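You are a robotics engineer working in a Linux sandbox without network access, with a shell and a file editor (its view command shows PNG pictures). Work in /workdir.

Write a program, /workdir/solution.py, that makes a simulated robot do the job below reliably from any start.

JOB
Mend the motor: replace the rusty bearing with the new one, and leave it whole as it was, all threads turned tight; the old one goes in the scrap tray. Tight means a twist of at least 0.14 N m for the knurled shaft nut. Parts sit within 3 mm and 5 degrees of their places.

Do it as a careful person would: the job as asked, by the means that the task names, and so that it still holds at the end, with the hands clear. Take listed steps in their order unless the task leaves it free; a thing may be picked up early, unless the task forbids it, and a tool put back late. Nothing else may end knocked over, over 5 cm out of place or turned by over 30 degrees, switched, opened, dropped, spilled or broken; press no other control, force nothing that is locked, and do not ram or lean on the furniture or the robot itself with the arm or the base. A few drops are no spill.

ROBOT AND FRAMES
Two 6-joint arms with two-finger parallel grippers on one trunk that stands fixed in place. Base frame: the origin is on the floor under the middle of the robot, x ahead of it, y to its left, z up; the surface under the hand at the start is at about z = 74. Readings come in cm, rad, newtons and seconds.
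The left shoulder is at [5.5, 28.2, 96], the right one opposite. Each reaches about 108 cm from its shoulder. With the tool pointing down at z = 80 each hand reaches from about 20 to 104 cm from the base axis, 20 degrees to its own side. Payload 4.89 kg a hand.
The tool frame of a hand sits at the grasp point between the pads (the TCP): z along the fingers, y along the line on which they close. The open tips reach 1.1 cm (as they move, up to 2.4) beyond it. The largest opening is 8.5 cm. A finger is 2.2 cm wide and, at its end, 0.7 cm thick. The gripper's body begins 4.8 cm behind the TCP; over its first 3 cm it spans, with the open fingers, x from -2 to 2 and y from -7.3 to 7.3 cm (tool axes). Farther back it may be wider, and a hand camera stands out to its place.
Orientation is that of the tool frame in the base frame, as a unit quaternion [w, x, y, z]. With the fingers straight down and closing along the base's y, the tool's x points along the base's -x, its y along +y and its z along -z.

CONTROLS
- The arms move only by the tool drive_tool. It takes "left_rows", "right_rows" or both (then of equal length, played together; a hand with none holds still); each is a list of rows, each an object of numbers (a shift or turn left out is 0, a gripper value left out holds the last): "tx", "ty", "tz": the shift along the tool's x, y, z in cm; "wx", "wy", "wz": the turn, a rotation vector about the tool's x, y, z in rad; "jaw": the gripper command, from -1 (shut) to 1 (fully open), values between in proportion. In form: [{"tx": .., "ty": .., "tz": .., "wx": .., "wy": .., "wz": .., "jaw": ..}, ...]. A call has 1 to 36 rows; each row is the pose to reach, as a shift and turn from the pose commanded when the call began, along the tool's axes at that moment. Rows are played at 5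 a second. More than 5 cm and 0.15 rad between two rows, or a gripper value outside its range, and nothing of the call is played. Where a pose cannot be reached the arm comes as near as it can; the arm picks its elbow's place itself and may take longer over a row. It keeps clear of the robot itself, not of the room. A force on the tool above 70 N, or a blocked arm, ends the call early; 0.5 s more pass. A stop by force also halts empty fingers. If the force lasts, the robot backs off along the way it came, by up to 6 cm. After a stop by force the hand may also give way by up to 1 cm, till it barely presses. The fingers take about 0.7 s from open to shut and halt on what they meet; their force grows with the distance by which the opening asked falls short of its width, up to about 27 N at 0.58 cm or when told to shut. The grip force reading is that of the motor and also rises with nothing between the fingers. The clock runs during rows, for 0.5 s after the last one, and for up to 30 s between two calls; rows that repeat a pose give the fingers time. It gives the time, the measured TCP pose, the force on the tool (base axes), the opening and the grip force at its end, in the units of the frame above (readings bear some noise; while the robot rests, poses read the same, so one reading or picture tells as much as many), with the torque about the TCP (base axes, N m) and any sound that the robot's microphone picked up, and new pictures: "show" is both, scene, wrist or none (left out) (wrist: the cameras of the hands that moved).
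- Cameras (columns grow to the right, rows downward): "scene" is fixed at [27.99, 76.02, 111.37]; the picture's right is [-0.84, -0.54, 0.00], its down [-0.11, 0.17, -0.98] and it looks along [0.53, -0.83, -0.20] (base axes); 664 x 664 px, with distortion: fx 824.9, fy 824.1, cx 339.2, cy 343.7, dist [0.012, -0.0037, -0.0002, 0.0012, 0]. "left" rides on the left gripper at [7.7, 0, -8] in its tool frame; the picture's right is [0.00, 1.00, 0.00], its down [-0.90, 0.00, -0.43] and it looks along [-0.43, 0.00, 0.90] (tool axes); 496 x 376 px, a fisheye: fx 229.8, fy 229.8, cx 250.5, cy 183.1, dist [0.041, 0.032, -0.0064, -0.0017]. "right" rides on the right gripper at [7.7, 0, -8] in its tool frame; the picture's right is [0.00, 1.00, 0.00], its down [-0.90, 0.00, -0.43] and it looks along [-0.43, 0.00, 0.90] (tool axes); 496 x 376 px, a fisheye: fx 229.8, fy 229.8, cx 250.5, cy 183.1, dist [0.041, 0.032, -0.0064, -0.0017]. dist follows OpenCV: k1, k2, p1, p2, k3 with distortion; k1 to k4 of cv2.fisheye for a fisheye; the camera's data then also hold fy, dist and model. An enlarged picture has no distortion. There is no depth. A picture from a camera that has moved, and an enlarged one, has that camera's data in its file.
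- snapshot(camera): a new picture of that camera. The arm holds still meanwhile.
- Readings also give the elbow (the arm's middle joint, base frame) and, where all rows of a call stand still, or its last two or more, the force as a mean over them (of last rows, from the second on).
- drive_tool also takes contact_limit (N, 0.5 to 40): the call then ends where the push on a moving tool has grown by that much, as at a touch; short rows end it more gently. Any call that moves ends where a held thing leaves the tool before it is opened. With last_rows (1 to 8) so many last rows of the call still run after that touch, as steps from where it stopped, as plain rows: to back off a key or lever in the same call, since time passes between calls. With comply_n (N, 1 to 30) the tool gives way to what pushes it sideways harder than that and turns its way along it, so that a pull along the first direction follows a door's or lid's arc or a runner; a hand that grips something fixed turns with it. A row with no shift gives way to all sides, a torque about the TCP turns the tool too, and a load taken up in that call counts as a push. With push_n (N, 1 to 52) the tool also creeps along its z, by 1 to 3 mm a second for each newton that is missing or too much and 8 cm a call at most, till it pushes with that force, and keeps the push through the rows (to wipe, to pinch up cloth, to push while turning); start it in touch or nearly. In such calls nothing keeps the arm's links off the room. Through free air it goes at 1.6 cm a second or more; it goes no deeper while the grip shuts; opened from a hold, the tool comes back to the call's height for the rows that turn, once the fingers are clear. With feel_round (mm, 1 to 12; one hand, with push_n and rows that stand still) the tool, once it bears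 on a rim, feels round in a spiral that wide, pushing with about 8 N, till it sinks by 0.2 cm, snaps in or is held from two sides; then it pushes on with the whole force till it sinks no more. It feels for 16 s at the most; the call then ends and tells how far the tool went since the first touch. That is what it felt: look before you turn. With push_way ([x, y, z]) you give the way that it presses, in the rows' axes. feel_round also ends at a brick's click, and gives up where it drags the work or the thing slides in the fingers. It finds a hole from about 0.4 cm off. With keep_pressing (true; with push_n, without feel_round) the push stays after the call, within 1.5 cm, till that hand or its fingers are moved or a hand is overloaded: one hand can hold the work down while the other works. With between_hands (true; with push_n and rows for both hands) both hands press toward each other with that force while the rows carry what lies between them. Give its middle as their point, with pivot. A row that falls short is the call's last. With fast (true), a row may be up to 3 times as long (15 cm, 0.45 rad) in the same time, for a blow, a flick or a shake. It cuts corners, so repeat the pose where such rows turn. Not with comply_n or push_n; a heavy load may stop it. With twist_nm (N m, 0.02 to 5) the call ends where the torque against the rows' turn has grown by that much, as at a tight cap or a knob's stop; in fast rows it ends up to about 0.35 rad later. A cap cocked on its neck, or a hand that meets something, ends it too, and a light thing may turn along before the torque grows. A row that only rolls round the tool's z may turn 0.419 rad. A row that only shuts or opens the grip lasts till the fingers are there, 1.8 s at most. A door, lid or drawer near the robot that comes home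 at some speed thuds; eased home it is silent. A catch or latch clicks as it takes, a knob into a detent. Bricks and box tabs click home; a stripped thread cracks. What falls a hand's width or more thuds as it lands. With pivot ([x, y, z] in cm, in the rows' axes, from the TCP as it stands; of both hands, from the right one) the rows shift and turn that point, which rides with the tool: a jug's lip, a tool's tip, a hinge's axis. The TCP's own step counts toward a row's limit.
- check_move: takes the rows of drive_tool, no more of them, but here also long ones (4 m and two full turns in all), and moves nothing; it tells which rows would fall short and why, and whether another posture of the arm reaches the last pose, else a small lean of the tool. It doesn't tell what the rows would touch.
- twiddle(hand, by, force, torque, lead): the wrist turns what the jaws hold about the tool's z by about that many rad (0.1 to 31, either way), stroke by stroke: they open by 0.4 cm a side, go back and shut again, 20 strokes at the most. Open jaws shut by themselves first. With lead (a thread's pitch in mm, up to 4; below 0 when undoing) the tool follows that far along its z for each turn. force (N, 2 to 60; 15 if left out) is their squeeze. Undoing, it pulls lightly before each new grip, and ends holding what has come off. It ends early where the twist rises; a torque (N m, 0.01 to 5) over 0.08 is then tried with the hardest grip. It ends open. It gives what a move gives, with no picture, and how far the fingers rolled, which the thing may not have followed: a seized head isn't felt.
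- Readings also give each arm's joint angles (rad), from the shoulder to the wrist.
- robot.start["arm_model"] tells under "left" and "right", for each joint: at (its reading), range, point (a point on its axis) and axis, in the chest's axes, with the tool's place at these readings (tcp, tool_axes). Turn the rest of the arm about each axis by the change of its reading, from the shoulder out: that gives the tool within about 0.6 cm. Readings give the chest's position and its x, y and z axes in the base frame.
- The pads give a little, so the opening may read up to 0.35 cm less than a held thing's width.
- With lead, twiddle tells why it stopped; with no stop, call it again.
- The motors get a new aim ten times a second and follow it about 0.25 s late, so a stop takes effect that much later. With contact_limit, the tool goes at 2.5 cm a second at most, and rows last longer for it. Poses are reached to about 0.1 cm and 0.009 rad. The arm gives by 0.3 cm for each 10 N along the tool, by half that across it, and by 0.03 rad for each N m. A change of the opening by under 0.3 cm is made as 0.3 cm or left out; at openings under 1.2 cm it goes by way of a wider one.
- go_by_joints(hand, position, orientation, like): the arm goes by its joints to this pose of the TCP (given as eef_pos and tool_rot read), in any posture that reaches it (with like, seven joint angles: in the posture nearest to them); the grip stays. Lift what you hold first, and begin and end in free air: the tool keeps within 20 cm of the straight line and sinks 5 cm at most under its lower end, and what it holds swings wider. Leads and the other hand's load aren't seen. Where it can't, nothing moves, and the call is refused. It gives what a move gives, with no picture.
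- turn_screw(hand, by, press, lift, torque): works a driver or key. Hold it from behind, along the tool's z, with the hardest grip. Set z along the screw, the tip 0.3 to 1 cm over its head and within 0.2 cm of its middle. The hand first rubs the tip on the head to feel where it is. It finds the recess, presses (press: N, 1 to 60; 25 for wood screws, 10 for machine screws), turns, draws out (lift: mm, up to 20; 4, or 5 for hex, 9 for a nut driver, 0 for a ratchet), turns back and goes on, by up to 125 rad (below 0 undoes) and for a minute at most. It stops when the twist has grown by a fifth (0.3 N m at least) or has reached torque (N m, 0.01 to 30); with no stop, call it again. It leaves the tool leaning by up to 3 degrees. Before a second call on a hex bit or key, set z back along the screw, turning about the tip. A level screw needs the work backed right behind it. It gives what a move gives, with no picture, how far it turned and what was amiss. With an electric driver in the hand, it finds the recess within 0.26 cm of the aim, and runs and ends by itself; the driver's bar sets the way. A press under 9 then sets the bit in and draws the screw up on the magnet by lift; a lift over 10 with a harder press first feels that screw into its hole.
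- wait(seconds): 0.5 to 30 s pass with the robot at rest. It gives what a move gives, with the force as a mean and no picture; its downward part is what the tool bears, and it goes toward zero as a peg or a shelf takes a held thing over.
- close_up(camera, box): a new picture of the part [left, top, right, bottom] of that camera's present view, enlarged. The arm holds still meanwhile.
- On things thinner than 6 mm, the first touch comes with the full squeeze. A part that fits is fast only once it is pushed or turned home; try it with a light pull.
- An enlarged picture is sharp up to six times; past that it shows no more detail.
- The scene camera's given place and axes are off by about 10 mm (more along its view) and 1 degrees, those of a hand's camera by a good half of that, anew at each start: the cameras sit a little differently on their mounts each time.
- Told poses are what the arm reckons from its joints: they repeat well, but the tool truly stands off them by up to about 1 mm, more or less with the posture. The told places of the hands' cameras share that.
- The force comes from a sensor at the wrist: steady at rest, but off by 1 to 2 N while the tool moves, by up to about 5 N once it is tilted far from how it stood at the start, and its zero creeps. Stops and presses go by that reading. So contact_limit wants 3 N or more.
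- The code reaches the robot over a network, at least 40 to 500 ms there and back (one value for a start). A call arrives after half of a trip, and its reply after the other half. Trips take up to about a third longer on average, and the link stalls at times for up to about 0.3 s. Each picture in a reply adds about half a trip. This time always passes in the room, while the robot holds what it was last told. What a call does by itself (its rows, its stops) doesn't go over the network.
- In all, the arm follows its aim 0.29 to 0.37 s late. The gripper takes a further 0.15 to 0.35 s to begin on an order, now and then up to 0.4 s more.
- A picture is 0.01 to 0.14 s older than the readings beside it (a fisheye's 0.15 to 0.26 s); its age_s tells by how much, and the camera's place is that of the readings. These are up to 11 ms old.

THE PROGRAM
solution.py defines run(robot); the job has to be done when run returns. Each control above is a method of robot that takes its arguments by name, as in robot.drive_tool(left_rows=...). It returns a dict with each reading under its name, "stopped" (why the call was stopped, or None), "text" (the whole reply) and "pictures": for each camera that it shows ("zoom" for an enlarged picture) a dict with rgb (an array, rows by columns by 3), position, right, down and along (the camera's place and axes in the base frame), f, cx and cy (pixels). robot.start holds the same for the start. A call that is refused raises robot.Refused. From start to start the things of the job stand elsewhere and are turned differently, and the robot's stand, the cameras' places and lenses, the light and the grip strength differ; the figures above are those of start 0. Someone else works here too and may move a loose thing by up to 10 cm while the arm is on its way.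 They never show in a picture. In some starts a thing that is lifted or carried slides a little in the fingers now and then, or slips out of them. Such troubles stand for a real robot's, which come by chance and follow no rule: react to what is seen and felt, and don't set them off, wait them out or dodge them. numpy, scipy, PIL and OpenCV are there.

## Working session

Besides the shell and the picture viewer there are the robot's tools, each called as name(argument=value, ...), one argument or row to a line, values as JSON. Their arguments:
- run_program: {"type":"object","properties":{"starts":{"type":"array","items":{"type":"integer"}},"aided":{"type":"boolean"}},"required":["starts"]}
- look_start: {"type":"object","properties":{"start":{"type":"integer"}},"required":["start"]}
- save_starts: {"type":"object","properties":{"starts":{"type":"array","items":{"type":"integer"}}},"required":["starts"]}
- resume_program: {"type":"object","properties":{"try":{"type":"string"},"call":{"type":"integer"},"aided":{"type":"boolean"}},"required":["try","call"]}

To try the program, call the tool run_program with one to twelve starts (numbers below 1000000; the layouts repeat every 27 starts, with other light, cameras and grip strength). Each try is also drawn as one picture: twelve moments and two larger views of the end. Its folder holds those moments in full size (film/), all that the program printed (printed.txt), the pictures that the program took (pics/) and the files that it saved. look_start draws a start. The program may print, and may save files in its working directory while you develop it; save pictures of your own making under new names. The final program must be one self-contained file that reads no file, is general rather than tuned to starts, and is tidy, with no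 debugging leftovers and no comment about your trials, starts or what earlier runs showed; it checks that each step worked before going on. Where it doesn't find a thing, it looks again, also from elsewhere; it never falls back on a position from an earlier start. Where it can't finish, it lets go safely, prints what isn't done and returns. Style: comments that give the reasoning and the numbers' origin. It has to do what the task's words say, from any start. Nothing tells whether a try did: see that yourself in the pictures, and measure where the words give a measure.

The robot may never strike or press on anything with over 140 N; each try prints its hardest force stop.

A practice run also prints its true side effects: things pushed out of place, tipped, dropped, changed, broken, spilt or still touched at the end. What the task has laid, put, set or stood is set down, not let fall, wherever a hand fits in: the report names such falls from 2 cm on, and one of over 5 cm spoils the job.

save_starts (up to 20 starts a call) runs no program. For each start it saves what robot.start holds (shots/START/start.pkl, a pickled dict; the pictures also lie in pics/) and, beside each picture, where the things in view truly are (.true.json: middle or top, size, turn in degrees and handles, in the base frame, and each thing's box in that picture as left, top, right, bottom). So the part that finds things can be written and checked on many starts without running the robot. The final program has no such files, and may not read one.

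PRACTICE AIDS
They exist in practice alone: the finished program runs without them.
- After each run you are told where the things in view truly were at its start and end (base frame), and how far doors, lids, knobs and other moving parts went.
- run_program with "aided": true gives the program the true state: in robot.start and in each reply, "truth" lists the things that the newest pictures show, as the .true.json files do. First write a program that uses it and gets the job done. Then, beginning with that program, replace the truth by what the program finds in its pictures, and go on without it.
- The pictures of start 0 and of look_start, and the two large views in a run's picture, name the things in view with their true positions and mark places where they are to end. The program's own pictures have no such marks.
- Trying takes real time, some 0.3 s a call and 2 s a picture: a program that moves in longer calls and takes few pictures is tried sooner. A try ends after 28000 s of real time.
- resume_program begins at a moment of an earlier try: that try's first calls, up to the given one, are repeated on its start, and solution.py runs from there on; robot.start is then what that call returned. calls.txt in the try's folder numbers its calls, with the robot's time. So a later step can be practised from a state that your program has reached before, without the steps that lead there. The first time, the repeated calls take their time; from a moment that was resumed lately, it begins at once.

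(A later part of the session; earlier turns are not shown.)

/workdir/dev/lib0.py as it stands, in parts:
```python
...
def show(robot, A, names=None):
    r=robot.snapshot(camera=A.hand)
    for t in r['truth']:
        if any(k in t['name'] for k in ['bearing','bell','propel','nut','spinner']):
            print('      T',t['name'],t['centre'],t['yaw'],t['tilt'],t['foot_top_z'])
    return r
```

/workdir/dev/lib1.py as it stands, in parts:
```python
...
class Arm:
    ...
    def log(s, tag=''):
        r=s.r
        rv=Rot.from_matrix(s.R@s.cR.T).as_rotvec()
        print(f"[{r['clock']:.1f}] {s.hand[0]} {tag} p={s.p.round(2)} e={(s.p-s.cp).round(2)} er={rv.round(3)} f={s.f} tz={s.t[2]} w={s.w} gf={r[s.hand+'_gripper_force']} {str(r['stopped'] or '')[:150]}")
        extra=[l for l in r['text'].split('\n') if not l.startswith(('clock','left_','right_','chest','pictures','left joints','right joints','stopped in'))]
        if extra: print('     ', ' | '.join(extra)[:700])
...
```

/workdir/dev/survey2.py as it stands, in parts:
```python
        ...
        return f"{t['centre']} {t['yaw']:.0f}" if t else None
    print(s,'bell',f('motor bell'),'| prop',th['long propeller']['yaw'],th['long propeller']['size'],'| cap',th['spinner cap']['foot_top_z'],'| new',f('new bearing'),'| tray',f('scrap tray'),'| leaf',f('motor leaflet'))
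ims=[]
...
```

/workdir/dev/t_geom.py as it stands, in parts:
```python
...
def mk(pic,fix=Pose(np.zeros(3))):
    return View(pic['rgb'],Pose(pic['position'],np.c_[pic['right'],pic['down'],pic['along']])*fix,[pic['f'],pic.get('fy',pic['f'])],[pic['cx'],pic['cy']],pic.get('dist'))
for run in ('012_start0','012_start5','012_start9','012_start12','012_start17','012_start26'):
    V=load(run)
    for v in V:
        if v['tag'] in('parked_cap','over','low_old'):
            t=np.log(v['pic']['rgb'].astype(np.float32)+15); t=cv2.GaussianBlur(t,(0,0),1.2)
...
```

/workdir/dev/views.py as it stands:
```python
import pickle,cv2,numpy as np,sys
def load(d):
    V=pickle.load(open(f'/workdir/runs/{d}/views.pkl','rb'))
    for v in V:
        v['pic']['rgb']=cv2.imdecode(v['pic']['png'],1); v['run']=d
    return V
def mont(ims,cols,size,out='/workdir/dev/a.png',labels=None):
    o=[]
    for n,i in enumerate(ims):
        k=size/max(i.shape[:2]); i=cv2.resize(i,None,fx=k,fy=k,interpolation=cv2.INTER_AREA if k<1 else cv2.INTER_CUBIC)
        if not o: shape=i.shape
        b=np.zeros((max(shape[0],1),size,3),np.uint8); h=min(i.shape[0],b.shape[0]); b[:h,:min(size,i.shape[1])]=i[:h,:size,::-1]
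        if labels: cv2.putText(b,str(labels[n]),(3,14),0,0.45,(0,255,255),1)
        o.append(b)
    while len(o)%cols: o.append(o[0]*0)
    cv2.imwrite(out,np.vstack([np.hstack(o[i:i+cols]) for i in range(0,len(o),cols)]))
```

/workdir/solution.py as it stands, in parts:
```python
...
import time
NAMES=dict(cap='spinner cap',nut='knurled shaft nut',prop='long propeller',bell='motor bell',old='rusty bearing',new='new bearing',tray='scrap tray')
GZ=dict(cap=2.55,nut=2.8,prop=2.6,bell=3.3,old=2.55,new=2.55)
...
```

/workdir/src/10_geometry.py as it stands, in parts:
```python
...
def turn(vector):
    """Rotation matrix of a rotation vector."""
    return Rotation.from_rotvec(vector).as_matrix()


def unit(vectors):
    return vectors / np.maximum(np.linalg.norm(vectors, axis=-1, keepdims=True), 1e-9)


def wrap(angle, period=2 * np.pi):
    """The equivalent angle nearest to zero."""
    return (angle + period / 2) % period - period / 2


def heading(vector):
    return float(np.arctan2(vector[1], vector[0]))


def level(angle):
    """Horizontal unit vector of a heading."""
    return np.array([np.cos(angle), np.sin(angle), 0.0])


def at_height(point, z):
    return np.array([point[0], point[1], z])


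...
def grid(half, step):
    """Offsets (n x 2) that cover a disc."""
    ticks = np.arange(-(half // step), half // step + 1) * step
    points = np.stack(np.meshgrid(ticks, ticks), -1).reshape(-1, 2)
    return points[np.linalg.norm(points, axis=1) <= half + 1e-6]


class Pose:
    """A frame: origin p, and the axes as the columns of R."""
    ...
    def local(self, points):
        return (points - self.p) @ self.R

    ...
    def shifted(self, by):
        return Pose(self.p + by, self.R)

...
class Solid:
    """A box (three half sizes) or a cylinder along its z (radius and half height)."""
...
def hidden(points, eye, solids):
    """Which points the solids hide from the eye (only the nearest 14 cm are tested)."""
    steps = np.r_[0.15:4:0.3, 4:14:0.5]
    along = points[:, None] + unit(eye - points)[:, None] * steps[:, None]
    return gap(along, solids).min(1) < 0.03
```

```bash
cd /workdir/src && cat > 20_parts.py <<'EOF'


# --------------------------------------------------------------------------------------
# The parts.  Sizes were measured in calibrated close-ups; heights are over the bench.
# --------------------------------------------------------------------------------------

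SHAFT_TOP = 11.4  # the shaft's tip
PLATE_TOP = 0.8  # the motor's foot plate, 9 x 9


class Part:
    """A turned part.  Its frame lies in the middle of its underside, z along the bore.

    profile: (radius, height) corners of its convex hull, from the bottom to the top.
    rings:   (radius, height, side) circles seen on the top (+1) or the bottom (-1).
    tints:   (radius, height, side, colour) circles of plain colour; side 0 is the rim.
    seat:    height of its underside on the motor.
    hold:    height of the TCP over its underside when it is gripped from above.
    period:  turn about the bore after which it looks the same (0: it looks round).
    strokes: straight edges (from, to, side) that show this turn; side 0 shows always.
    """

    def __init__(self, name, profile, rings, tints, seat, hold, period=0.0, strokes=(), mirrored=False):
        self.name, self.rings, self.tints = name, rings, tints
        self.seat, self.hold, self.period, self.strokes = seat, hold, period, strokes
        self.mirrored = mirrored  # looks the same upside down
        self.profile = np.array(profile, float)
        self.radius, self.height = self.profile.max(0)
        self.span = max([self.radius] + [np.hypot(*end[:2]) for _, end, _ in strokes])
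        along = unit(np.diff(self.profile, axis=0))
        self.normals = np.c_[along[:, 1], -along[:, 0]]

    def middle(self, pose):
        return pose(Z * self.height / 2)

    def placed(self, middle, R):
        return Pose(middle - R[:, 2] * self.height / 2, R)

    def drop(self, R):
        """How far the lowest point lies under the middle in this attitude."""
        r, z = self.profile.T
        return float(np.max(r * np.sqrt(max(1 - R[2, 2] ** 2, 0)) - (z - self.height / 2) * R[2, 2]))

    def solids(self, pose):
        middle = Pose(self.middle(pose), pose.R)
        body = [Solid(middle, self.radius, self.height / 2)]
        if self.span > self.radius:
            body.append(Solid(middle, self.span, 1.25, 0.45))
        return body

    def outline(self, pose, eye, count=48):
        """Points and directions of the edges that show from the eye."""
        seen = pose.local(eye)
        out, height, bearing = np.hypot(seen[0], seen[1]), seen[2], heading(seen)
        # A cone of the profile faces the eye where reach * cos(angle - bearing) > limit.
        reach = self.normals[:, 0] * out
        limit = (self.normals * self.profile[:-1]).sum(1) - self.normals[:, 1] * height
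        points, directions = [], []

        def circle(radius, z, visible):
            n = max(12, int(count * np.sqrt(radius / self.radius)))
            angles = (np.arange(n) + 0.5) * 2 * np.pi / n
            angles = angles[visible(np.cos(angles))] + bearing
            c, s = np.cos(angles), np.sin(angles)
            points.append(np.c_[radius * c, radius * s, np.full(len(c), z)])
            directions.append(np.c_[-s, c, 0 * c])

        def line(a, b, spacing):
            n = max(1, int(round(np.linalg.norm(b - a) / spacing)))
            points.append(a + (b - a) * (np.arange(n)[:, None] + 0.5) / n)
            directions.append(np.tile(unit(b - a), (n, 1)))

        spacing = 2 * np.pi * self.radius / count
        for i in range(1, len(self.profile) - 1):
            # A sharp corner shows wherever one of its faces does, a blunt one only as a rim.
            join = np.logical_or if self.normals[i - 1] @ self.normals[i] < 0.7 else np.logical_xor
            circle(*self.profile[i], lambda c: join(reach[i - 1] * c > limit[i - 1], reach[i] * c > limit[i]))
        for i in np.flatnonzero(np.abs(reach) > np.abs(limit)):
            for side in (-1, 1):
                way = level(bearing + side * np.arccos(limit[i] / reach[i]))
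                line(*[way * r + Z * z for r, z in self.profile[i:i + 2]], spacing)
        for radius, z, side in self.rings:
            if (height - z) * side > 0.2 * out:
                circle(radius, z, np.isfinite)
        for a, b, side in self.strokes:
            if (height - a[2]) * side >= 0:
                line(a, b, 3 * spacing)
        return pose(np.concatenate(points)), np.concatenate(directions) @ pose.R.T

    def patches(self, pose, eye):
        """Points of plain colour that face the eye, and their colours."""
        seen = pose.local(eye)
        points, colours = [], []
        for radius, z, side, colour in self.tints:
            for angle in np.arange(12) * np.pi / 6:
                point = level(angle) * radius + Z * z
                if (Z * side if side else level(angle)) @ unit(seen - point) > 0.25:
                    points.append(point)
                    colours.append(colour)
        return pose(np.reshape(points, (-1, 3))), np.array(colours, int)


def tube(radius, height):
    return [(0, 0), (radius, 0), (radius, height), (0, height)]


def both_faces(height, *entries):
    """The same rings or tints on the top and on the bottom."""
    return [(r, z, side, *rest) for r, *rest in entries for z, side in ((0, -1), (height, 1))]


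def slot_edges():
    """The bell's eight dark windows."""
    corners = np.array([[1.45, -0.3, 3.6], [2.35, -0.3, 3.6], [2.35, 0.3, 3.6], [1.45, 0.3, 3.6]])
    return [(turn(Z * k * np.pi / 4) @ corners[i - 1], turn(Z * k * np.pi / 4) @ corners[i], 1)
            for k in range(8) for i in range(4)]


def blade_edges():
    """The two twisted blades, from (radius, half width, half rise) stations."""
    stations = [(1.6, 0.8, 0.3), (3.0, 1.1, 0.4), (5.0, 1.2, 0.35), (7.0, 1.0, 0.25), (9.0, 0.55, 0.1), (10.0, 0.15, 0.0)]
    edges = []
    for blade in (-1, 1):
        for side in (-1, 1):
            rim = [np.array([blade * r, blade * side * w, 0.6 + side * h]) for r, w, h in stations]
            edges += [(a, b, 0) for a, b in zip(rim, rim[1:])]
    return edges


TEAL, BLUE, RED, BROWN, PALE, DARK = range(6)

# The fingertips reach 2.41 past the TCP on a small part, so a hold of 2.55 keeps them
# 0.14 over the bench.  On the nut they stay over the blades.  On the bell the TCP is high
# enough for the shaft's tip to clear the palm.
CAP = Part('spinner cap', [(0, 0), (1.1, 0), (1.1, 1.1), (0.95, 1.6), (0.3, 2.3), (0, 2.3)], [],
           [(1.1, 0.3, 0, RED), (1.1, 0.9, 0, RED), (0.6, 1.98, 1, RED), (0.8, 0, -1, RED)], 10.5, 2.55)
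NUT = Part('shaft nut', [(0, 0.4), (1.48, 0.4), (1.48, 1.4), (0, 1.4)], [(0.44, 1.4, 1), (0.44, 0, -1), (0.7, 0, -1)],
           [(0.7, 1.4, 1, PALE), (1.2, 1.4, 1, PALE), (1.2, 0.4, -1, PALE)], 9.0, 2.8)
PROP = Part('propeller', tube(1.3, 1.2), both_faces(1.2, (0.44,)), both_faces(1.2, (0.65, DARK), (1.1, DARK)),
            7.8, 2.6, np.pi, blade_edges(), mirrored=True)
BELL = Part('motor bell', tube(2.75, 3.6), [(0.44, 3.6, 1), (2.45, 0, -1)],
            [(1.0, 3.6, 1, BLUE), (2.55, 3.6, 1, BLUE), (2.75, 1.8, 0, BLUE), (2.6, 0, -1, BLUE)],
            4.2, 3.2, np.pi / 4, slot_edges())
RACES = both_faces(1.0, (0.44,), (0.66,), (1.15,))
OLD = Part('rusty bearing', tube(1.4, 1.0), RACES,
           both_faces(1.0, (0.55, BROWN), (1.27, BROWN)) + [(1.4, 0.5, 0, BROWN)], 6.2, 2.55, mirrored=True)
NEW = Part('new bearing', tube(1.4, 1.0), RACES, both_faces(1.0, (0.9, BLUE), (1.27, PALE)), 6.2, 2.55, mirrored=True)
EOF
cat > 30_vision.py <<'EOF'


# --------------------------------------------------------------------------------------
# Seeing: pictures, and fitting a part's edges to them
# --------------------------------------------------------------------------------------

FAINT = 0.03  # slope of log brightness per pixel that counts as half an edge; grain gives 0.006


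def sample(image, uv):
    """Bilinear look-up at an (n x m x 2) array of pixel positions; zero outside."""
    uv = np.asarray(uv, np.float32)
    return cv2.remap(image, uv[..., 0], uv[..., 1], cv2.INTER_LINEAR)


class View:
    """A picture with its camera, a pinhole unless fisheye coefficients are given."""

    def __init__(self, rgb, pose, f, centre, fisheye=None, white=None, blockers=()):
        self.rgb, self.pose, self.fisheye = rgb, pose, fisheye
        self.f, self.centre = np.array(f, float), np.array(centre, float)
        self.white, self.blockers = white, list(blockers)
        self.source, self._tensor = self, None

    def project(self, points):
        c = self.pose.local(points)
        if self.fisheye is None:
            return c[..., :2] / np.maximum(c[..., 2:], 0.1) * self.f + self.centre
        r = np.maximum(np.hypot(c[..., 0], c[..., 1]), 1e-9)
        angle = np.minimum(np.arctan2(r, c[..., 2]), 1.5)
        bent = angle * np.polyval(np.r_[self.fisheye[::-1], 1], angle ** 2)
        return c[..., :2] * (bent / r)[..., None] * self.f + self.centre

    def shows(self, points, margin=3):
        """Which points fall inside the picture that the camera took."""
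        uv = self.source.project(points)
        return np.all((uv > margin) & (uv < np.array(self.source.rgb.shape[1::-1]) - 1 - margin), -1)

    def scale(self, point):
        """Pixels per cm at a point."""
        return self.f[0] / np.linalg.norm(point - self.pose.p)

    def aimed(self, target, half, scale):
        """A pinhole cut-out that looks straight at the target and spans +-half cm there."""
        scale = min(scale, 1.3 * self.scale(target))
        along = unit(target - self.pose.p)
        right = unit(np.cross(self.pose.R[:, 1], along))
        pose = Pose(self.pose.p, np.c_[right, np.cross(along, right), along])
        f, n = scale * np.linalg.norm(target - self.pose.p), int(half * scale) + 4
        u, v = np.meshgrid(*[np.arange(-n, n + 1) / f] * 2)
        uv = self.project(pose(np.stack([u, v, np.ones_like(u)], -1))).astype(np.float32)
        rgb, shrink = self.rgb, self.scale(target) / scale
        if shrink > 1.3:
            rgb = cv2.GaussianBlur(rgb, (0, 0), 0.4 * shrink)
        rgb = cv2.remap(rgb, uv[..., 0], uv[..., 1], cv2.INTER_LINEAR, borderMode=cv2.BORDER_REPLICATE)
        cut = View(rgb, pose, (f, f), (n, n), None, self.white, self.blockers)
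        cut.source = self.source
        return cut

    def edginess(self, uv, across):
        """0 to 1: how clear an edge runs through each pixel at right angles to 'across'."""
        if self._tensor is None:
            # Log brightness makes edges in the hand's shadow count like those in the light.
            tone = cv2.GaussianBlur(np.log(self.rgb.astype(np.float32) + 15), (0, 0), 0.9)
            gu, gv = cv2.Sobel(tone, -1, 1, 0, scale=1 / 8), cv2.Sobel(tone, -1, 0, 1, scale=1 / 8)
            self._tensor = np.dstack([(gu * gu).sum(2), (gu * gv).sum(2), (gv * gv).sum(2)])
        uu, cross, vv = np.moveaxis(sample(self._tensor, uv), -1, 0)
        a, b = across[:, :1].astype(np.float32), across[:, 1:].astype(np.float32)
        square = np.maximum(a * a * uu + 2 * a * b * cross + b * b * vv, 0)
        slope = np.maximum(np.sqrt(square) - 1.5 * np.sqrt(np.maximum(uu + vv - square, 0)), 0)
        return slope / (slope + FAINT)

    def edges_of(self, part, pose, blockers, count=48):
        """The part's edge points that this view can show, their pixels and normals there."""
        points, directions = part.outline(pose, self.pose.p, count)
        keep = self.shows(points) & ~hidden(points, self.pose.p, self.blockers + blockers)
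        points, uv = points[keep], self.project(points[keep])
        along = unit(self.project(points + 0.01 * directions[keep]) - uv)
        return points, uv, along[:, ::-1] * [1, -1], keep.mean()


def nearest_edges(view, uv, across, reach):
    """Distance in pixels to the best edge within reach along each normal, and its clearness."""
    n = int(np.ceil(reach)) + 1
    steps = np.arange(-n, n + 1.0)
    clear = view.edginess(uv[:, None] + across[:, None] * steps[:, None], across)
    before, here, after = clear[:, :-2], clear[:, 1:-1], clear[:, 2:]
    peak = (here >= before) & (here > after)
    best = np.argmax(peak * here * np.exp(-0.5 * (steps[1:-1] / reach) ** 2), axis=1)
    before, here, after, peak = (a[np.arange(len(uv)), best] for a in (before, here, after, peak))
    fraction = 0.5 * (after - before) / np.maximum(2 * here - before - after, 1e-6)
    return steps[1:-1][best] + np.clip(fraction, -0.5, 0.5), here * peak


def refine(part, pose, views, blockers, play, reaches=(0.25, 0.15, 0.1, 0.06, 0.06)):
    """Slide a pose until the part's edges lie on those in the views (damped Gauss-Newton).

    play: 6 x k matrix; its columns are the shifts and turns about the part's middle that are
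    allowed, each as long as the deviation that is expected.
    """
    total = np.zeros(play.shape[1])
    for reach in reaches:
        middle, rows, misses, weights = part.middle(pose), [], [], []
        for view in views:
            points, uv, across, _ = view.edges_of(part, pose, blockers)
            if len(points) < 8:
                continue
            scale = view.scale(middle)
            miss, clear = nearest_edges(view, uv, across, max(reach * scale, 1.5))
            pull = np.stack([((view.project(points + 0.01 * e) - uv) * across).sum(1) for e in (X, Y, Z)], 1) / 0.01
            noise = np.hypot(0.5, 0.25 * reach * scale)
            rows.append(np.c_[pull, np.cross(points - middle, pull)] @ play / noise)
            misses.append(miss / noise)
            weights.append(clear ** 2)
        if not rows:
            break
        rows, misses, weights = map(np.concatenate, (rows, misses, weights))
        step = np.zeros_like(total)
        for softness in (9, 3, 1.5):
            w = weights / (1 + (misses - rows @ step) ** 2 / softness)
            step = np.linalg.solve(rows.T * w @ rows + np.eye(len(step)), rows.T * w @ misses - total)
        total += step
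        move = play @ step
        pose = part.placed(middle + move[:3], turn(move[3:]) @ pose.R)
    return pose
EOF
cat > /workdir/dev/common.py <<'EOF'
import sys,glob,time,pickle; sys.path.insert(0,'/workdir/dev')
for _f in sorted(glob.glob('/workdir/src/[1-3]*.py')): exec(compile(open(_f).read(),_f,'exec'))
from views import load, mont
np.set_printoptions(precision=3,suppress=True,linewidth=170)
RUNS=('012_start0','012_start5','012_start9','012_start12','012_start17','012_start26')
NAMES=dict(cap='spinner cap',nut='knurled shaft nut',prop='long propeller',bell='motor bell',old='rusty bearing',new='new bearing',tray='scrap tray')
PARTS=dict(cap=CAP,nut=NUT,prop=PROP,bell=BELL,old=OLD,new=NEW)
def tipz(w): return 1.1+np.sqrt(5.75**2-(3.7-(8.5-w)/2)**2)-4.4
def mk(v,fix=Pose(np.zeros(3))):
    pic=v['pic']; T=Pose(v['p'],v['R']); w=v['w']
    bl=[Solid(T*Pose([0,s*(w/2+0.7),tipz(w)-3]),1.15,0.8,3.05) for s in(-1,1)]
    return View(pic['rgb'],Pose(pic['position'],np.c_[pic['right'],pic['down'],pic['along']])*fix,[pic['f'],pic.get('fy',pic['f'])],[pic['cx'],pic['cy']],pic.get('dist'),None,bl)
def truth(v,k):
    for t in v['truth'] or []:
        if t['name']==NAMES[k]: return t
def tpose(v,k):
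    t=truth(v,k)
    if t is None: return None
    return Pose(np.r_[t['centre'][:2],t['foot_top_z'][0]],turn(Z*np.radians(t['yaw'])))
def draw(view,part,pose,bl=[],img=None,col=(0,255,0)):
    img=view.rgb.copy() if img is None else img
    P,uv,ac,_=view.edges_of(part,pose,bl,96)
    for u in uv: cv2.circle(img,tuple(np.round(u*16).astype(int)),12,col,-1,cv2.LINE_AA,4)
    return img
def play(*s): 
    s=np.array(s,float); return np.diag(s)[:,s>0]
EOF
cat > /workdir/dev/t_cal.py <<'EOF'
from common import *
ims=[]; FIX={}
for run in RUNS:
    V=load(run); cal=[v for v in V if v['tag']=='cal']+[v for v in V if v['tag']=='parked_cap']
    fix=Pose(np.zeros(3)); x=np.zeros(6)
    for it in range(3):
        obs=[]
        for v in cal:
            view=mk(v,fix); t=tpose(v,'cap')
            if it==0:
                best=None
                cut=view.aimed(CAP.middle(t),3,18)
                P,uv,ac,_=cut.edges_of(CAP,t,[]); off=np.c_[grid(1.5,0.08),np.zeros(len(grid(1.5,0.08)))]
                sc=cut.edginess(cut.project(P[:,None]+off),ac).mean(0); t=t.shifted(off[sc.argmax()])
            cut=view.aimed(CAP.middle(t),2.5,50)
            p=refine(CAP,t,[cut],[],play(1,1,1,0,0,0))
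            obs.append((mk(v).pose,view.pose.local(CAP.middle(p)),CAP.middle(tpose(v,'cap'))))
            if it==2: ims.append(draw(cut,CAP,p))
        def res(x):
            f=Pose(x[:3],turn(x[3:])); r=[]
            for n,(c,m,t) in enumerate(obs):
                e=(c*f).local(t)-m; ray=unit(m); r+=list((e-0.85*ray*(e@ray))/(0.04 if n<4 else 0.07))
            return np.r_[r,x[:3]/0.4,x[3:]/0.007]
        s=least_squares(res,x); x=s.x; fix=Pose(x[:3],turn(x[3:]))
    print(run,x[:3],np.degrees(x[3:]),[ ((c*fix)(m)-t).round(2).tolist() for c,m,t in obs]); FIX[run]=x
pickle.dump(FIX,open('fix.pkl','wb'))
mont(ims,10,190)
EOF
cd /workdir/dev && python t_cal.py
```

```text
012_start0 [-0.364 -0.375  0.769] [-0.005 -0.223  0.029] [[0.07, 0.01, -0.07], [-0.02, 0.02, 0.02], [-0.03, 0.01, 0.07], [-0.06, 0.05, 0.03], [-0.07, 0.0, -0.03]]
012_start5 [ 0.332 -0.379 -0.453] [-0.428 -0.714  0.094] [[0.04, 0.04, -0.1], [0.02, 0.04, -0.06], [0.04, 0.11, -0.0], [-0.06, 0.02, -0.05], [0.02, 0.02, -0.1]]
012_start9 [ 0.02  -0.074  0.277] [0.103 0.062 0.084] [[0.07, 0.0, -0.06], [0.03, 0.03, 0.02], [0.06, 0.03, 0.0], [0.04, 0.05, -0.03], [-0.02, -0.03, -0.11]]
012_start12 [0.237 0.174 0.634] [-0.651 -0.196 -0.542] [[-0.16, -0.02, 0.09], [-0.18, -0.01, 0.25], [-0.03, -0.18, 0.28], [-0.03, 0.11, 0.27], [0.33, 0.15, -0.79]]
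012_start17 [ 0.036 -0.947  0.788] [-0.335 -0.46   0.084] [[0.07, 0.03, -0.11], [0.02, 0.03, 0.0], [0.06, 0.01, 0.07], [0.01, 0.05, 0.02], [-0.06, 0.01, -0.04]]
012_start26 [0.603 0.217 0.122] [-0.609  0.579 -0.02 ] [[0.05, -0.02, -0.1], [0.03, 0.03, -0.01], [0.02, -0.02, 0.05], [0.01, 0.02, 0.02], [-0.04, -0.03, -0.02]]
```

View /workdir/dev/a.png

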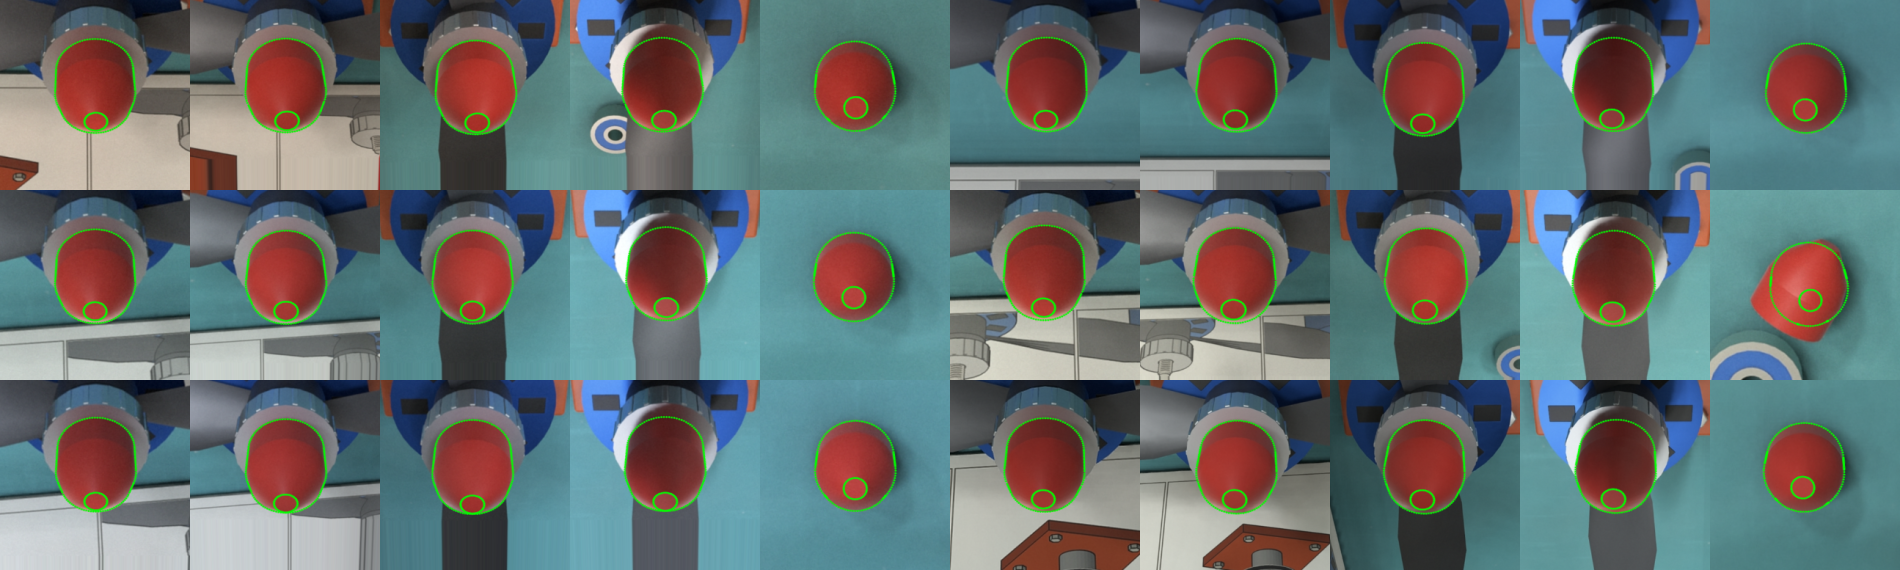

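```bash
cd /workdir/dev && sed -i "s/for v in V if v\['tag'\]=='parked_cap'\]/for v in V if v['tag']=='parked_cap' and truth(v,'cap')['tilt']<2]/" t_cal.py && python t_cal.py >/dev/null && cat > t_fit.py <<'EOF'
from common import *
FIX=pickle.load(open('fix.pkl','rb'))
ims=[];lab=[]
for k in sys.argv[1:]:
  part=PARTS[k]
  for run in RUNS:
    V=load(run); x=FIX[run]; fix=Pose(x[:3],turn(x[3:]))
    for v in V:
        if not v['tag'].endswith('_'+k) or v['pic'].get('model'): continue
        t=tpose(v,k)
        if t is None or truth(v,k)['tilt']>3: continue
        view=mk(v,fix); M=tpose(V[2],'cap').p
        bl=[Solid(Pose(at_height(M,80)),0.41,5.4)]
        cut=view.aimed(part.middle(t),part.span+1 if k=='prop' and v['tag'].startswith('parked') else part.radius+1.5,50)
        p=refine(part,t,[cut],bl,play(.3,.3,.3,.05,.05,.05 if part.period else 0))
        P,uv,ac,_=cut.edges_of(part,p,bl,96); s=cut.scale(p.p); m,c=nearest_edges(cut,uv,ac,0.08*s)
        print(k,run[9:],v['tag'],(part.middle(p)-part.middle(t)).round(2),'lean %.1f'%np.degrees(p.lean),'yaw %.1f'%np.degrees(wrap(heading(p.R[:,0])-heading(t.R[:,0]))),'q %.2f'%np.mean(c*(abs(m)<0.04*s+0.5)))
        if run in RUNS[:2]: ims.append(draw(cut,part,p,bl)); lab.append(v['tag'])
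mont(ims,6,320,labels=lab)
EOF
python t_fit.py nut new old
```

```text
nut 0 seat_nut [-0.22  0.04  0.34] lean 0.4 yaw -0.0 q 0.76
nut 0 off_nut [-0.02 -0.09  0.18] lean 0.5 yaw -0.0 q 0.72
nut 0 low_nut [-0.21 -0.01  0.22] lean 0.1 yaw -0.0 q 0.88
nut 0 parked_nut [-0.15  0.04  0.37] lean 0.7 yaw -0.0 q 0.82
nut 0 lying_nut [-0.16  0.05  0.26] lean 0.4 yaw -0.0 q 0.84
nut 0 on_nut [-0.17 -0.01  0.25] lean 2.2 yaw -0.0 q 0.82
nut 0 seated_nut [-0.2   0.03  0.19] lean 0.1 yaw -0.0 q 0.80
nut 0 done_nut [-0.19  0.03  0.33] lean 0.2 yaw -0.0 q 0.78
nut 5 seat_nut [-0.15  0.03  0.29] lean 0.7 yaw 0.0 q 0.79
nut 5 off_nut [ 0.02 -0.04  0.18] lean 0.2 yaw -0.0 q 0.78
nut 5 low_nut [-0.11  0.03  0.11] lean 0.2 yaw -0.0 q 0.85
nut 5 parked_nut [-0.16  0.04  0.3 ] lean 0.3 yaw -0.0 q 0.81
nut 5 lying_nut [-0.16  0.07  0.22] lean 0.5 yaw -0.0 q 0.83
nut 5 on_nut [-0.09  0.03  0.19] lean 1.1 yaw -0.0 q 0.78
nut 5 seated_nut [-0.12  0.03  0.11] lean 0.3 yaw -0.0 q 0.81
nut 5 done_nut [-0.13  0.04  0.27] lean 0.6 yaw 0.0 q 0.78
nut 9 seat_nut [-0.11  0.07  0.32] lean 0.9 yaw 0.0 q 0.79
nut 9 off_nut [0.11 0.01 0.12] lean 0.9 yaw 0.0 q 0.76
nut 9 low_nut [-0.04  0.05  0.12] lean 0.4 yaw 0.0 q 0.86
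nut 9 parked_nut [-0.13  0.    0.29] lean 0.2 yaw -0.0 q 0.80
nut 9 lying_nut [-0.1   0.02  0.26] lean 0.4 yaw -0.0 q 0.83
nut 9 on_nut [-0.1   0.07  0.18] lean 0.9 yaw -0.0 q 0.82
nut 9 seated_nut [-0.08  0.06  0.14] lean 0.3 yaw 0.0 q 0.77
nut 9 done_nut [-0.14  0.03  0.29] lean 0.8 yaw 0.0 q 0.79
nut 12 seat_nut [-0.24  0.01  0.43] lean 0.9 yaw -0.0 q 0.83
nut 12 off_nut [ 0.04 -0.19  0.24] lean 0.4 yaw -0.0 q 0.74
nut 12 low_nut [-0.18  0.    0.28] lean 0.7 yaw -0.0 q 0.86
nut 12 parked_nut [-0.21  0.05  0.44] lean 1.2 yaw -0.1 q 0.82
nut 12 lying_nut [-0.19 -0.02  0.36] lean 1.2 yaw -0.0 q 0.82
nut 12 on_nut [-0.2  -0.04  0.31] lean 1.4 yaw -0.0 q 0.83
nut 12 seated_nut [-0.2  -0.03  0.27] lean 0.9 yaw -0.0 q 0.81
nut 12 done_nut [-0.25 -0.01  0.42] lean 1.0 yaw -0.0 q 0.83
nut 17 seat_nut [-0.15  0.01  0.28] lean 0.4 yaw 0.0 q 0.80
nut 17 off_nut [ 0.05 -0.13  0.19] lean 0.2 yaw -0.0 q 0.76
nut 17 low_nut [-0.1   0.04  0.15] lean 0.3 yaw 0.0 q 0.87
nut 17 parked_nut [-0.16 -0.03  0.36] lean 0.4 yaw -0.0 q 0.82
nut 17 lying_nut [-0.15 -0.02  0.25] lean 0.5 yaw -0.0 q 0.85
nut 17 on_nut [-0.08  0.02  0.2 ] lean 0.7 yaw -0.0 q 0.86
nut 17 seated_nut [-0.15  0.02  0.19] lean 1.4 yaw 0.0 q 0.83
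nut 17 done_nut [ 0.14 -0.08  0.25] lean 0.7 yaw -0.0 q 0.75
nut 26 seat_nut [-0.11  0.02  0.25] lean 0.4 yaw 0.0 q 0.77
nut 26 off_nut [ 0.09 -0.16  0.19] lean 0.1 yaw 0.0 q 0.74
nut 26 low_nut [-0.14 -0.04  0.22] lean 0.4 yaw 0.0 q 0.90
nut 26 parked_nut [-0.15 -0.03  0.29] lean 0.5 yaw -0.0 q 0.83
nut 26 lying_nut [-0.13 -0.    0.22] lean 0.6 yaw -0.0 q 0.85
nut 26 on_nut [-0.12 -0.03  0.14] lean 1.2 yaw 0.0 q 0.89
nut 26 seated_nut [-0.04  0.04  0.17] lean 2.3 yaw 0.0 q 0.88
nut 26 done_nut [ 0.24 -0.1   0.22] lean 0.5 yaw -0.0 q 0.65
new 0 lying_new [-0.04  0.02  0.09] lean 0.3 yaw 0.0 q 0.86
new 0 on_new [-0.07  0.05  0.1 ] lean 0.3 yaw 0.0 q 0.86
new 0 seated_new [-0.07  0.05  0.1 ] lean 0.5 yaw 0.0 q 0.85
new 0 done_new [-0.06  0.05  0.08] lean 0.2 yaw -0.0 q 0.86
new 9 lying_new [0.01 0.01 0.03] lean 0.3 yaw -0.0 q 0.86
new 9 on_new [-0.03  0.09  0.04] lean 0.5 yaw 0.0 q 0.83
new 9 seated_new [-0.03  0.03  0.04] lean 0.6 yaw 0.0 q 0.86
new 9 done_new [-0.04  0.02  0.02] lean 0.3 yaw 0.0 q 0.87
new 12 lying_new [-0.08 -0.02  0.16] lean 0.6 yaw -0.0 q 0.87
new 12 on_new [-0.15 -0.09  0.17] lean 0.8 yaw 0.0 q 0.83
new 12 seated_new [-0.11 -0.02  0.21] lean 0.6 yaw 0.0 q 0.86
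new 12 done_new [-0.12  0.07  0.17] lean 0.7 yaw -0.0 q 0.87
new 17 lying_new [-0.02  0.05  0.08] lean 0.1 yaw -0.0 q 0.85
new 17 on_new [-0.01  0.06  0.05] lean 0.2 yaw -0.0 q 0.84
new 17 seated_new [-0.07  0.05  0.12] lean 0.2 yaw -0.0 q 0.85
new 17 done_new [-0.06  0.05  0.09] lean 0.3 yaw -0.0 q 0.87
new 26 lying_new [-0.01 -0.02  0.02] lean 0.2 yaw 0.0 q 0.86
new 26 on_new [ 0.04 -0.03  0.06] lean 0.1 yaw 0.0 q 0.86
new 26 seated_new [-0.01  0.03  0.05] lean 0.4 yaw 0.0 q 0.83
new 26 done_new [ 0.02 -0.08  0.02] lean 0.2 yaw -0.0 q 0.89
old 0 seat_old [-0.07  0.06  0.1 ] lean 0.5 yaw 0.0 q 0.70
old 0 off_old [-0.07  0.02  0.1 ] lean 1.3 yaw -0.0 q 0.74
old 0 low_old [-0.11  0.    0.15] lean 1.0 yaw -0.0 q 0.75
old 0 parked_old [-0.   -0.   -0.05] lean 0.4 yaw -0.0 q 0.78
old 5 seat_old [-0.03  0.01  0.03] lean 0.1 yaw -0.0 q 0.68
old 5 off_old [ 0.   -0.   -0.02] lean 0.1 yaw 0.0 q 0.73
old 5 low_old [0.01 0.08 0.03] lean 0.1 yaw -0.0 q 0.75
old 5 parked_old [ 0.    0.07 -0.1 ] lean 0.3 yaw -0.0 q 0.78
old 5 lying_old [-0.01  0.06  0.01] lean 0.2 yaw 0.0 q 0.80
old 5 on_old [ 0.06  0.01 -0.06] lean 0.3 yaw 0.0 q 0.73
old 5 seated_old [-0.02  0.02  0.  ] lean 0.3 yaw -0.0 q 0.62
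old 5 done_old [-0.05  0.03  0.01] lean 0.2 yaw 0.0 q 0.70
old 9 seat_old [-0.    0.05  0.07] lean 0.3 yaw -0.0 q 0.69
old 9 off_old [0.04 0.02 0.01] lean 0.8 yaw -0.0 q 0.73
old 9 low_old [0.03 0.05 0.07] lean 0.7 yaw -0.0 q 0.75
old 9 parked_old [ 0.02  0.03 -0.11] lean 0.6 yaw -0.0 q 0.77
old 12 seat_old [-0.14 -0.02  0.18] lean 1.7 yaw -0.0 q 0.70
old 12 off_old [-0.14 -0.07  0.22] lean 0.6 yaw -0.0 q 0.75
old 12 low_old [-0.17 -0.07  0.24] lean 0.6 yaw 0.0 q 0.75
old 12 parked_old [-0.18  0.05  0.07] lean 0.4 yaw 0.0 q 0.79
old 17 seat_old [-0.04 -0.01  0.09] lean 0.2 yaw 0.0 q 0.71
old 17 off_old [-0.06  0.02  0.13] lean 0.4 yaw -0.0 q 0.72
old 26 seat_old [-0.12 -0.    0.14] lean 2.8 yaw -0.0 q 0.54
old 26 off_old [ 0.02 -0.07  0.05] lean 0.2 yaw -0.0 q 0.75
old 26 low_old [-0.01 -0.01  0.02] lean 0.2 yaw 0.0 q 0.76
old 26 parked_old [-0.03 -0.01 -0.05] lean 0.2 yaw 0.0 q 0.81
```

View /workdir/dev/a.png

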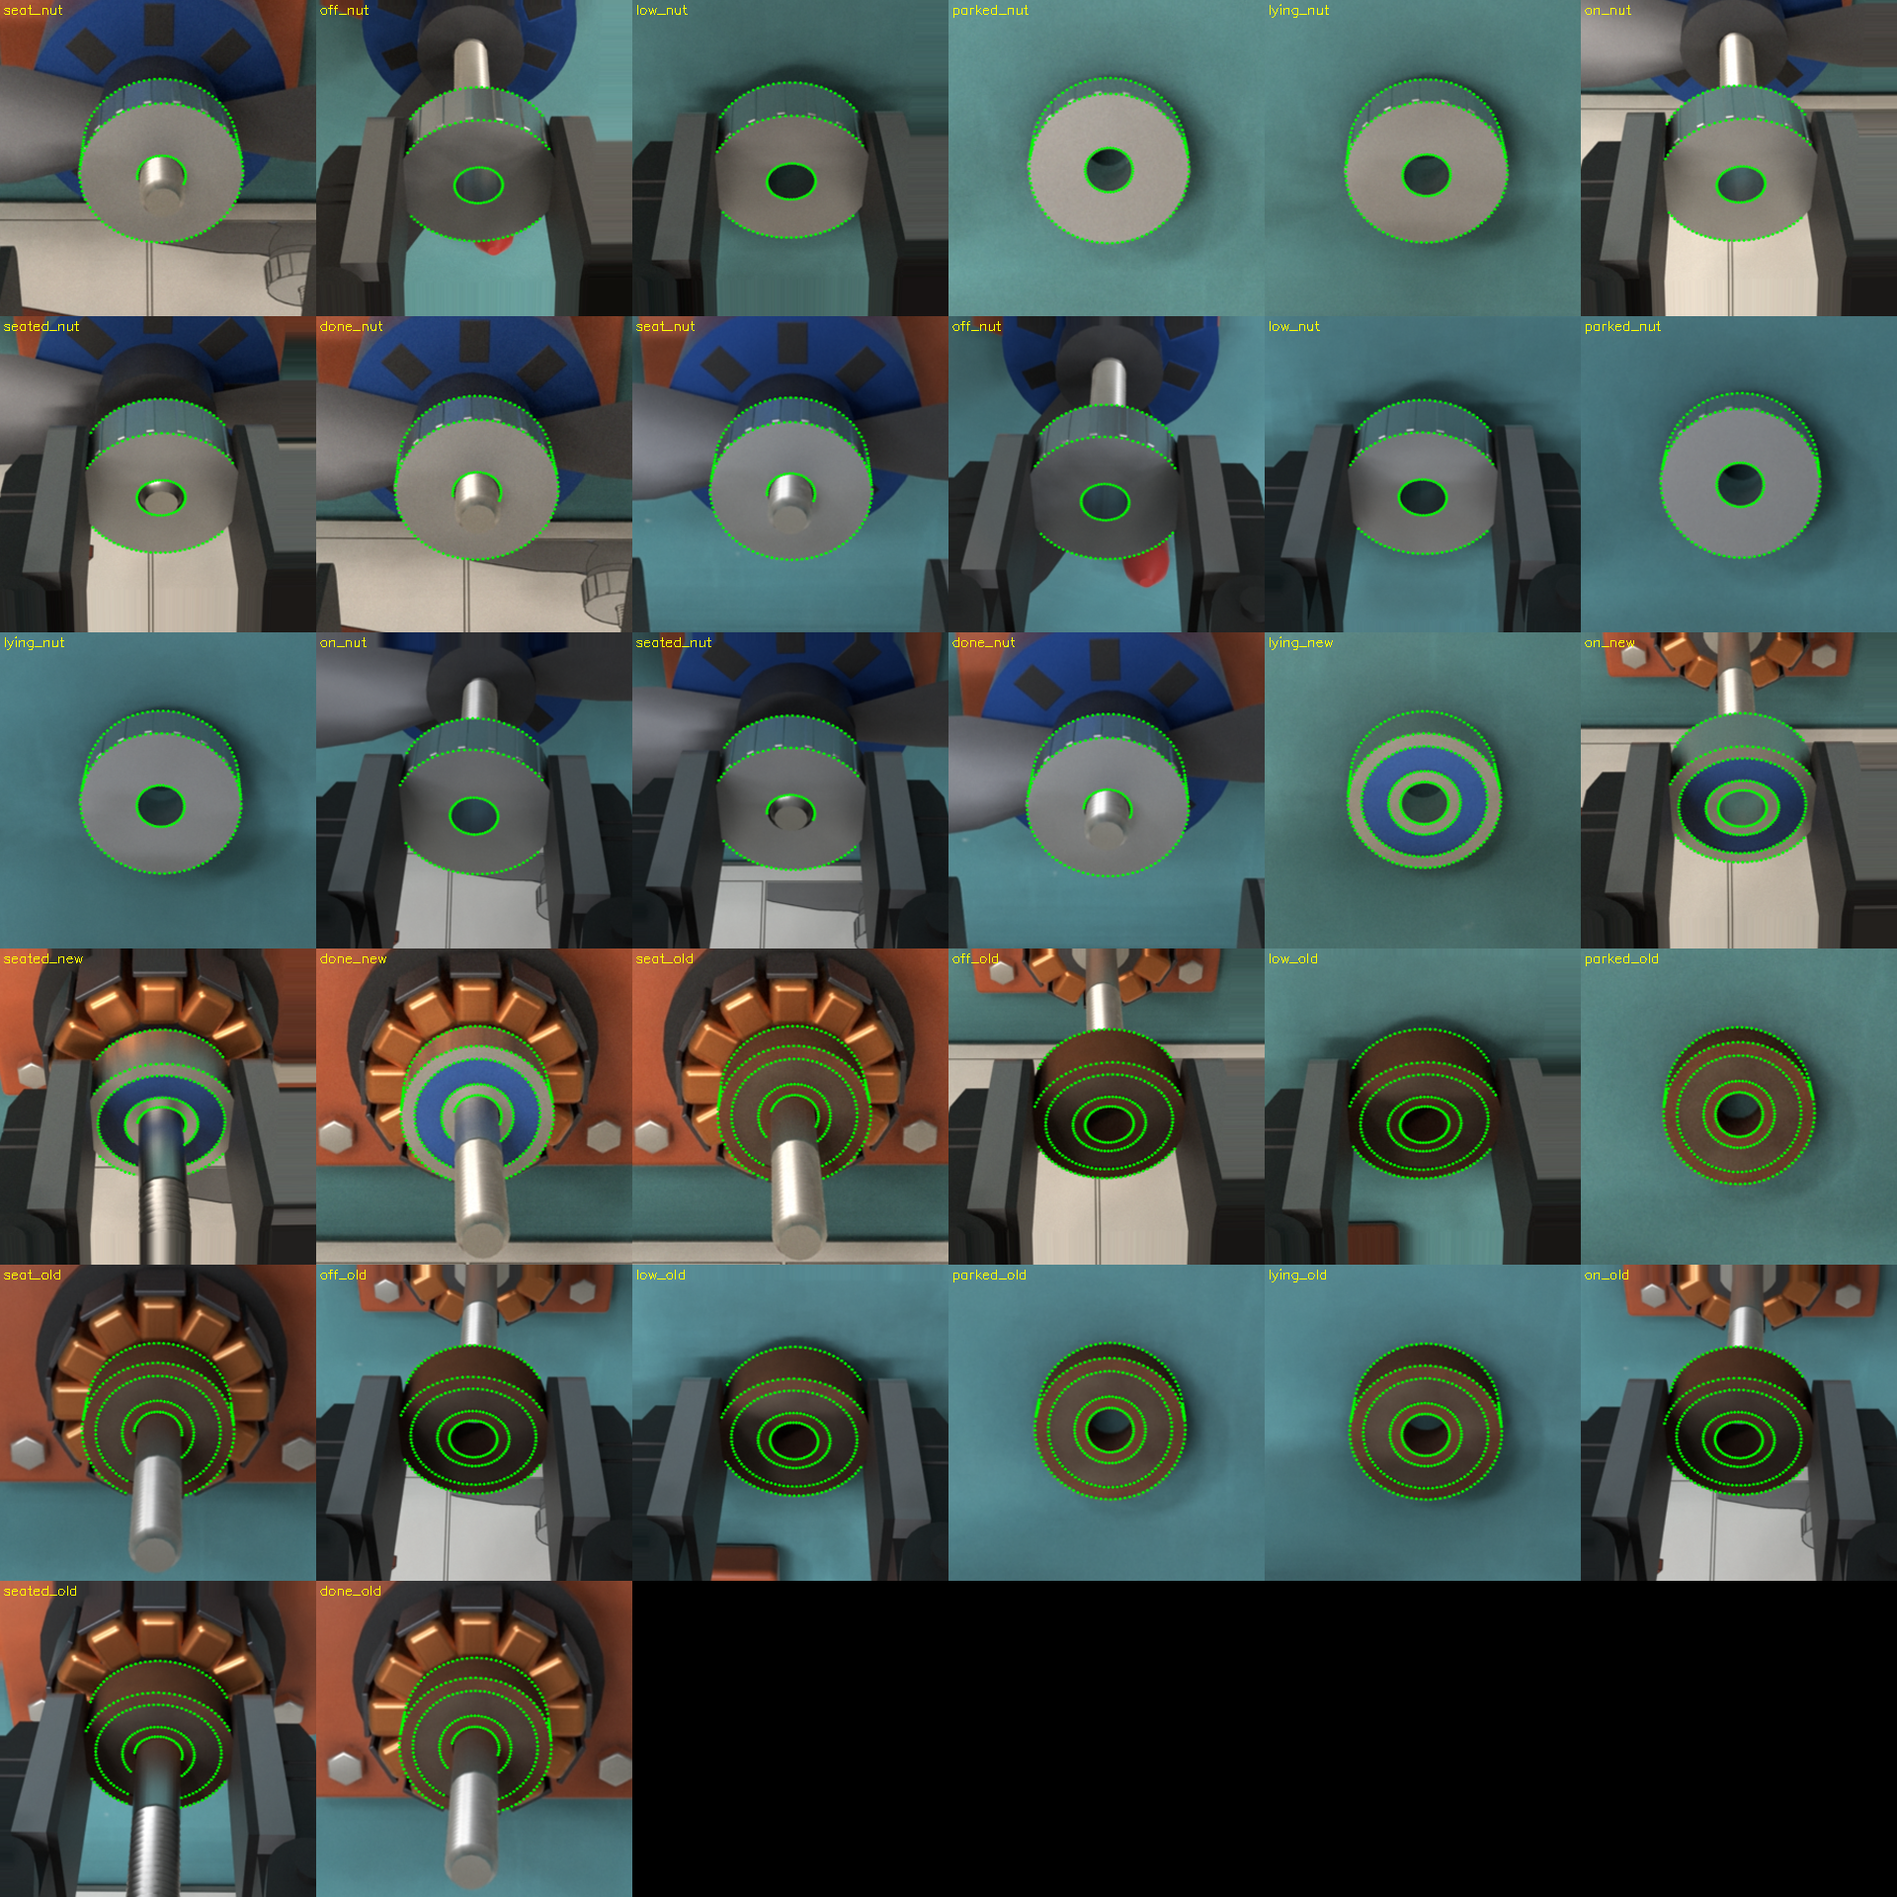

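```bash
cd /workdir/dev && sed -i 's/(1.48, 0.4), (1.48, 1.4)/(1.5, 0.4), (1.5, 1.4)/' ../src/20_parts.py && cat > t_shape.py <<'EOF'
from common import *
FIX=pickle.load(open('fix.pkl','rb'))
RS=[1.3,2.0,3.0,4.0,5.0,6.0,7.0,8.0,9.0,9.6,10.0]
def prop(x):
    w,h=x.reshape(2,-1); E=[]
    for b in(-1,1):
        for s in(-1,1):
            rim=[np.array([b*r,b*s*ww,0.6+s*hh]) for r,ww,hh in zip(RS,w,h)]
            E+=[(a,c,0) for a,c in zip(rim,rim[1:])]
    return Part('p',tube(1.3,1.2),both_faces(1.2,(0.44,)),[],7.8,2.6,np.pi,E)
def bell(x):
    c=np.array([[x[0],-x[2],3.6],[x[1],-x[2],3.6],[x[1],x[2],3.6],[x[0],x[2],3.6]])
    return Part('b',tube(x[3],3.6),[(x[4],3.6,1)],[],4.2,3.2,np.pi/4,[(turn(Z*k*np.pi/4)@c[i-1],turn(Z*k*np.pi/4)@c[i],1) for k in range(8) for i in range(4)])
def cap(x): return Part('c',[(0,0),(x[0],0),(x[0],x[1]),(x[2],x[3]),(x[4],2.3),(0,2.3)],[],[],0,0)
k=sys.argv[1]
sg=float(sys.argv[2]) if len(sys.argv)>2 else 1
make,x={'prop':(prop,np.r_[[.7,.9,1.15,1.25,1.25,1.15,1.0,.8,.55,.35,.1],sg*np.array([.3,.35,.4,.4,.35,.3,.25,.15,.1,.05,0])]),'bell':(bell,np.array([1.45,2.35,.3,2.75,.44])),'cap':(cap,np.array([1.1,1.1,.95,1.6,.3]))}[k]
items=[]
for run in RUNS:
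    if run.endswith('12'): continue
    V=load(run); f=FIX[run]; fix=Pose(f[:3],turn(f[3:])); M=tpose(V[2],'cap').p
    for v in V:
        ok=v['tag'].endswith('_'+k) or (k!='bell' and v['tag'] in('cal','seat_cap')) or (k=='prop' and v['tag'] in ('seat_nut','done_nut','wide_nut','wide_bell'))
        if not ok or truth(v,k) is None or truth(v,k)['tilt']>2: continue
        if v['tag'].split('_')[0] in('off','on','low','seated'): continue
        t=tpose(v,k); view=mk(v,fix); part=make(x)
        bl=[Solid(Pose(at_height(M,80)),0.41,5.4)]
        if k=='prop' and not v['tag'].endswith('prop'): bl+=[Solid(Pose(at_height(M,84.9)),1.5,1.9)]
        items.append([view.aimed(part.middle(t),part.span+1.5,40),t,bl,v['tag']])
for reach in (.3,.25,.2,.15,.1,.08,.06,.06):
    part=make(x); A=[];b=[];W=[]
    for it in items:
        cut,t,bl,_=it
        t=it[1]=refine(part,t,[cut],bl,play(.1,.1,0,0,0,.02 if part.period else 0),(reach,reach))
        P,D=part.outline(t,cut.pose.p,144); keep=cut.shows(P)&~hidden(P,cut.pose.p,cut.blockers+bl)
        uv=cut.project(P); ac=unit(cut.project(P+.01*D)-uv)[:,::-1]*[1,-1]; s=cut.scale(t.p)
        m,c=nearest_edges(cut,uv,ac,max(1.5,reach*s)); Jm=[]
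        for i in range(len(x)):
            y=x.copy(); y[i]+=1e-5; P2,_=make(y).outline(t,cut.pose.p,144)
            Jm.append(((cut.project(P2)-uv)*ac).sum(1)/1e-5 if P2.shape==P.shape else 0*m)
        A.append(np.array(Jm).T[keep]); b.append(m[keep]); W.append((c**2/(1+(m/(0.5+.3*reach*s))**2))[keep])
    A,b,W=map(np.concatenate,(A,b,W))
    x=x+np.linalg.solve(A.T*W@A+100*np.eye(len(x)),A.T*W@b)
    print(reach,np.sum(W)/len(W))
print(x.reshape(2,-1) if k=='prop' else x)
mont([draw(c,make(x),t,bl) for c,t,bl,_ in items[:12]],4,480,labels=[i[3] for i in items[:12]])
EOF
python t_shape.py cap | tail -2; python t_shape.py bell | tail -2; python t_shape.py prop -1| tail -3;  python t_shape.py prop 1 | tail -3
```

```text
0.06 0.4811755264814701
[1.097 0.918 0.954 1.602 0.298]
0.06 0.5755342349259753
[1.513 2.403 0.294 2.757 0.436]
0.06 0.4138838152226667
[[ 0.702  0.884  1.116  1.204  1.279  1.227  1.121  1.003  0.545  0.357  0.25 ]
 [ 0.18   0.118  0.044 -0.154 -0.257  0.335  0.158  0.133 -0.27  -0.133  0.022]]
0.06 0.5081649009146253
[[0.71  0.889 1.128 1.207 1.303 1.222 1.124 1.01  0.759 0.517 0.201]
 [0.365 0.401 0.461 0.424 0.396 0.341 0.243 0.2   0.117 0.069 0.092]]
```

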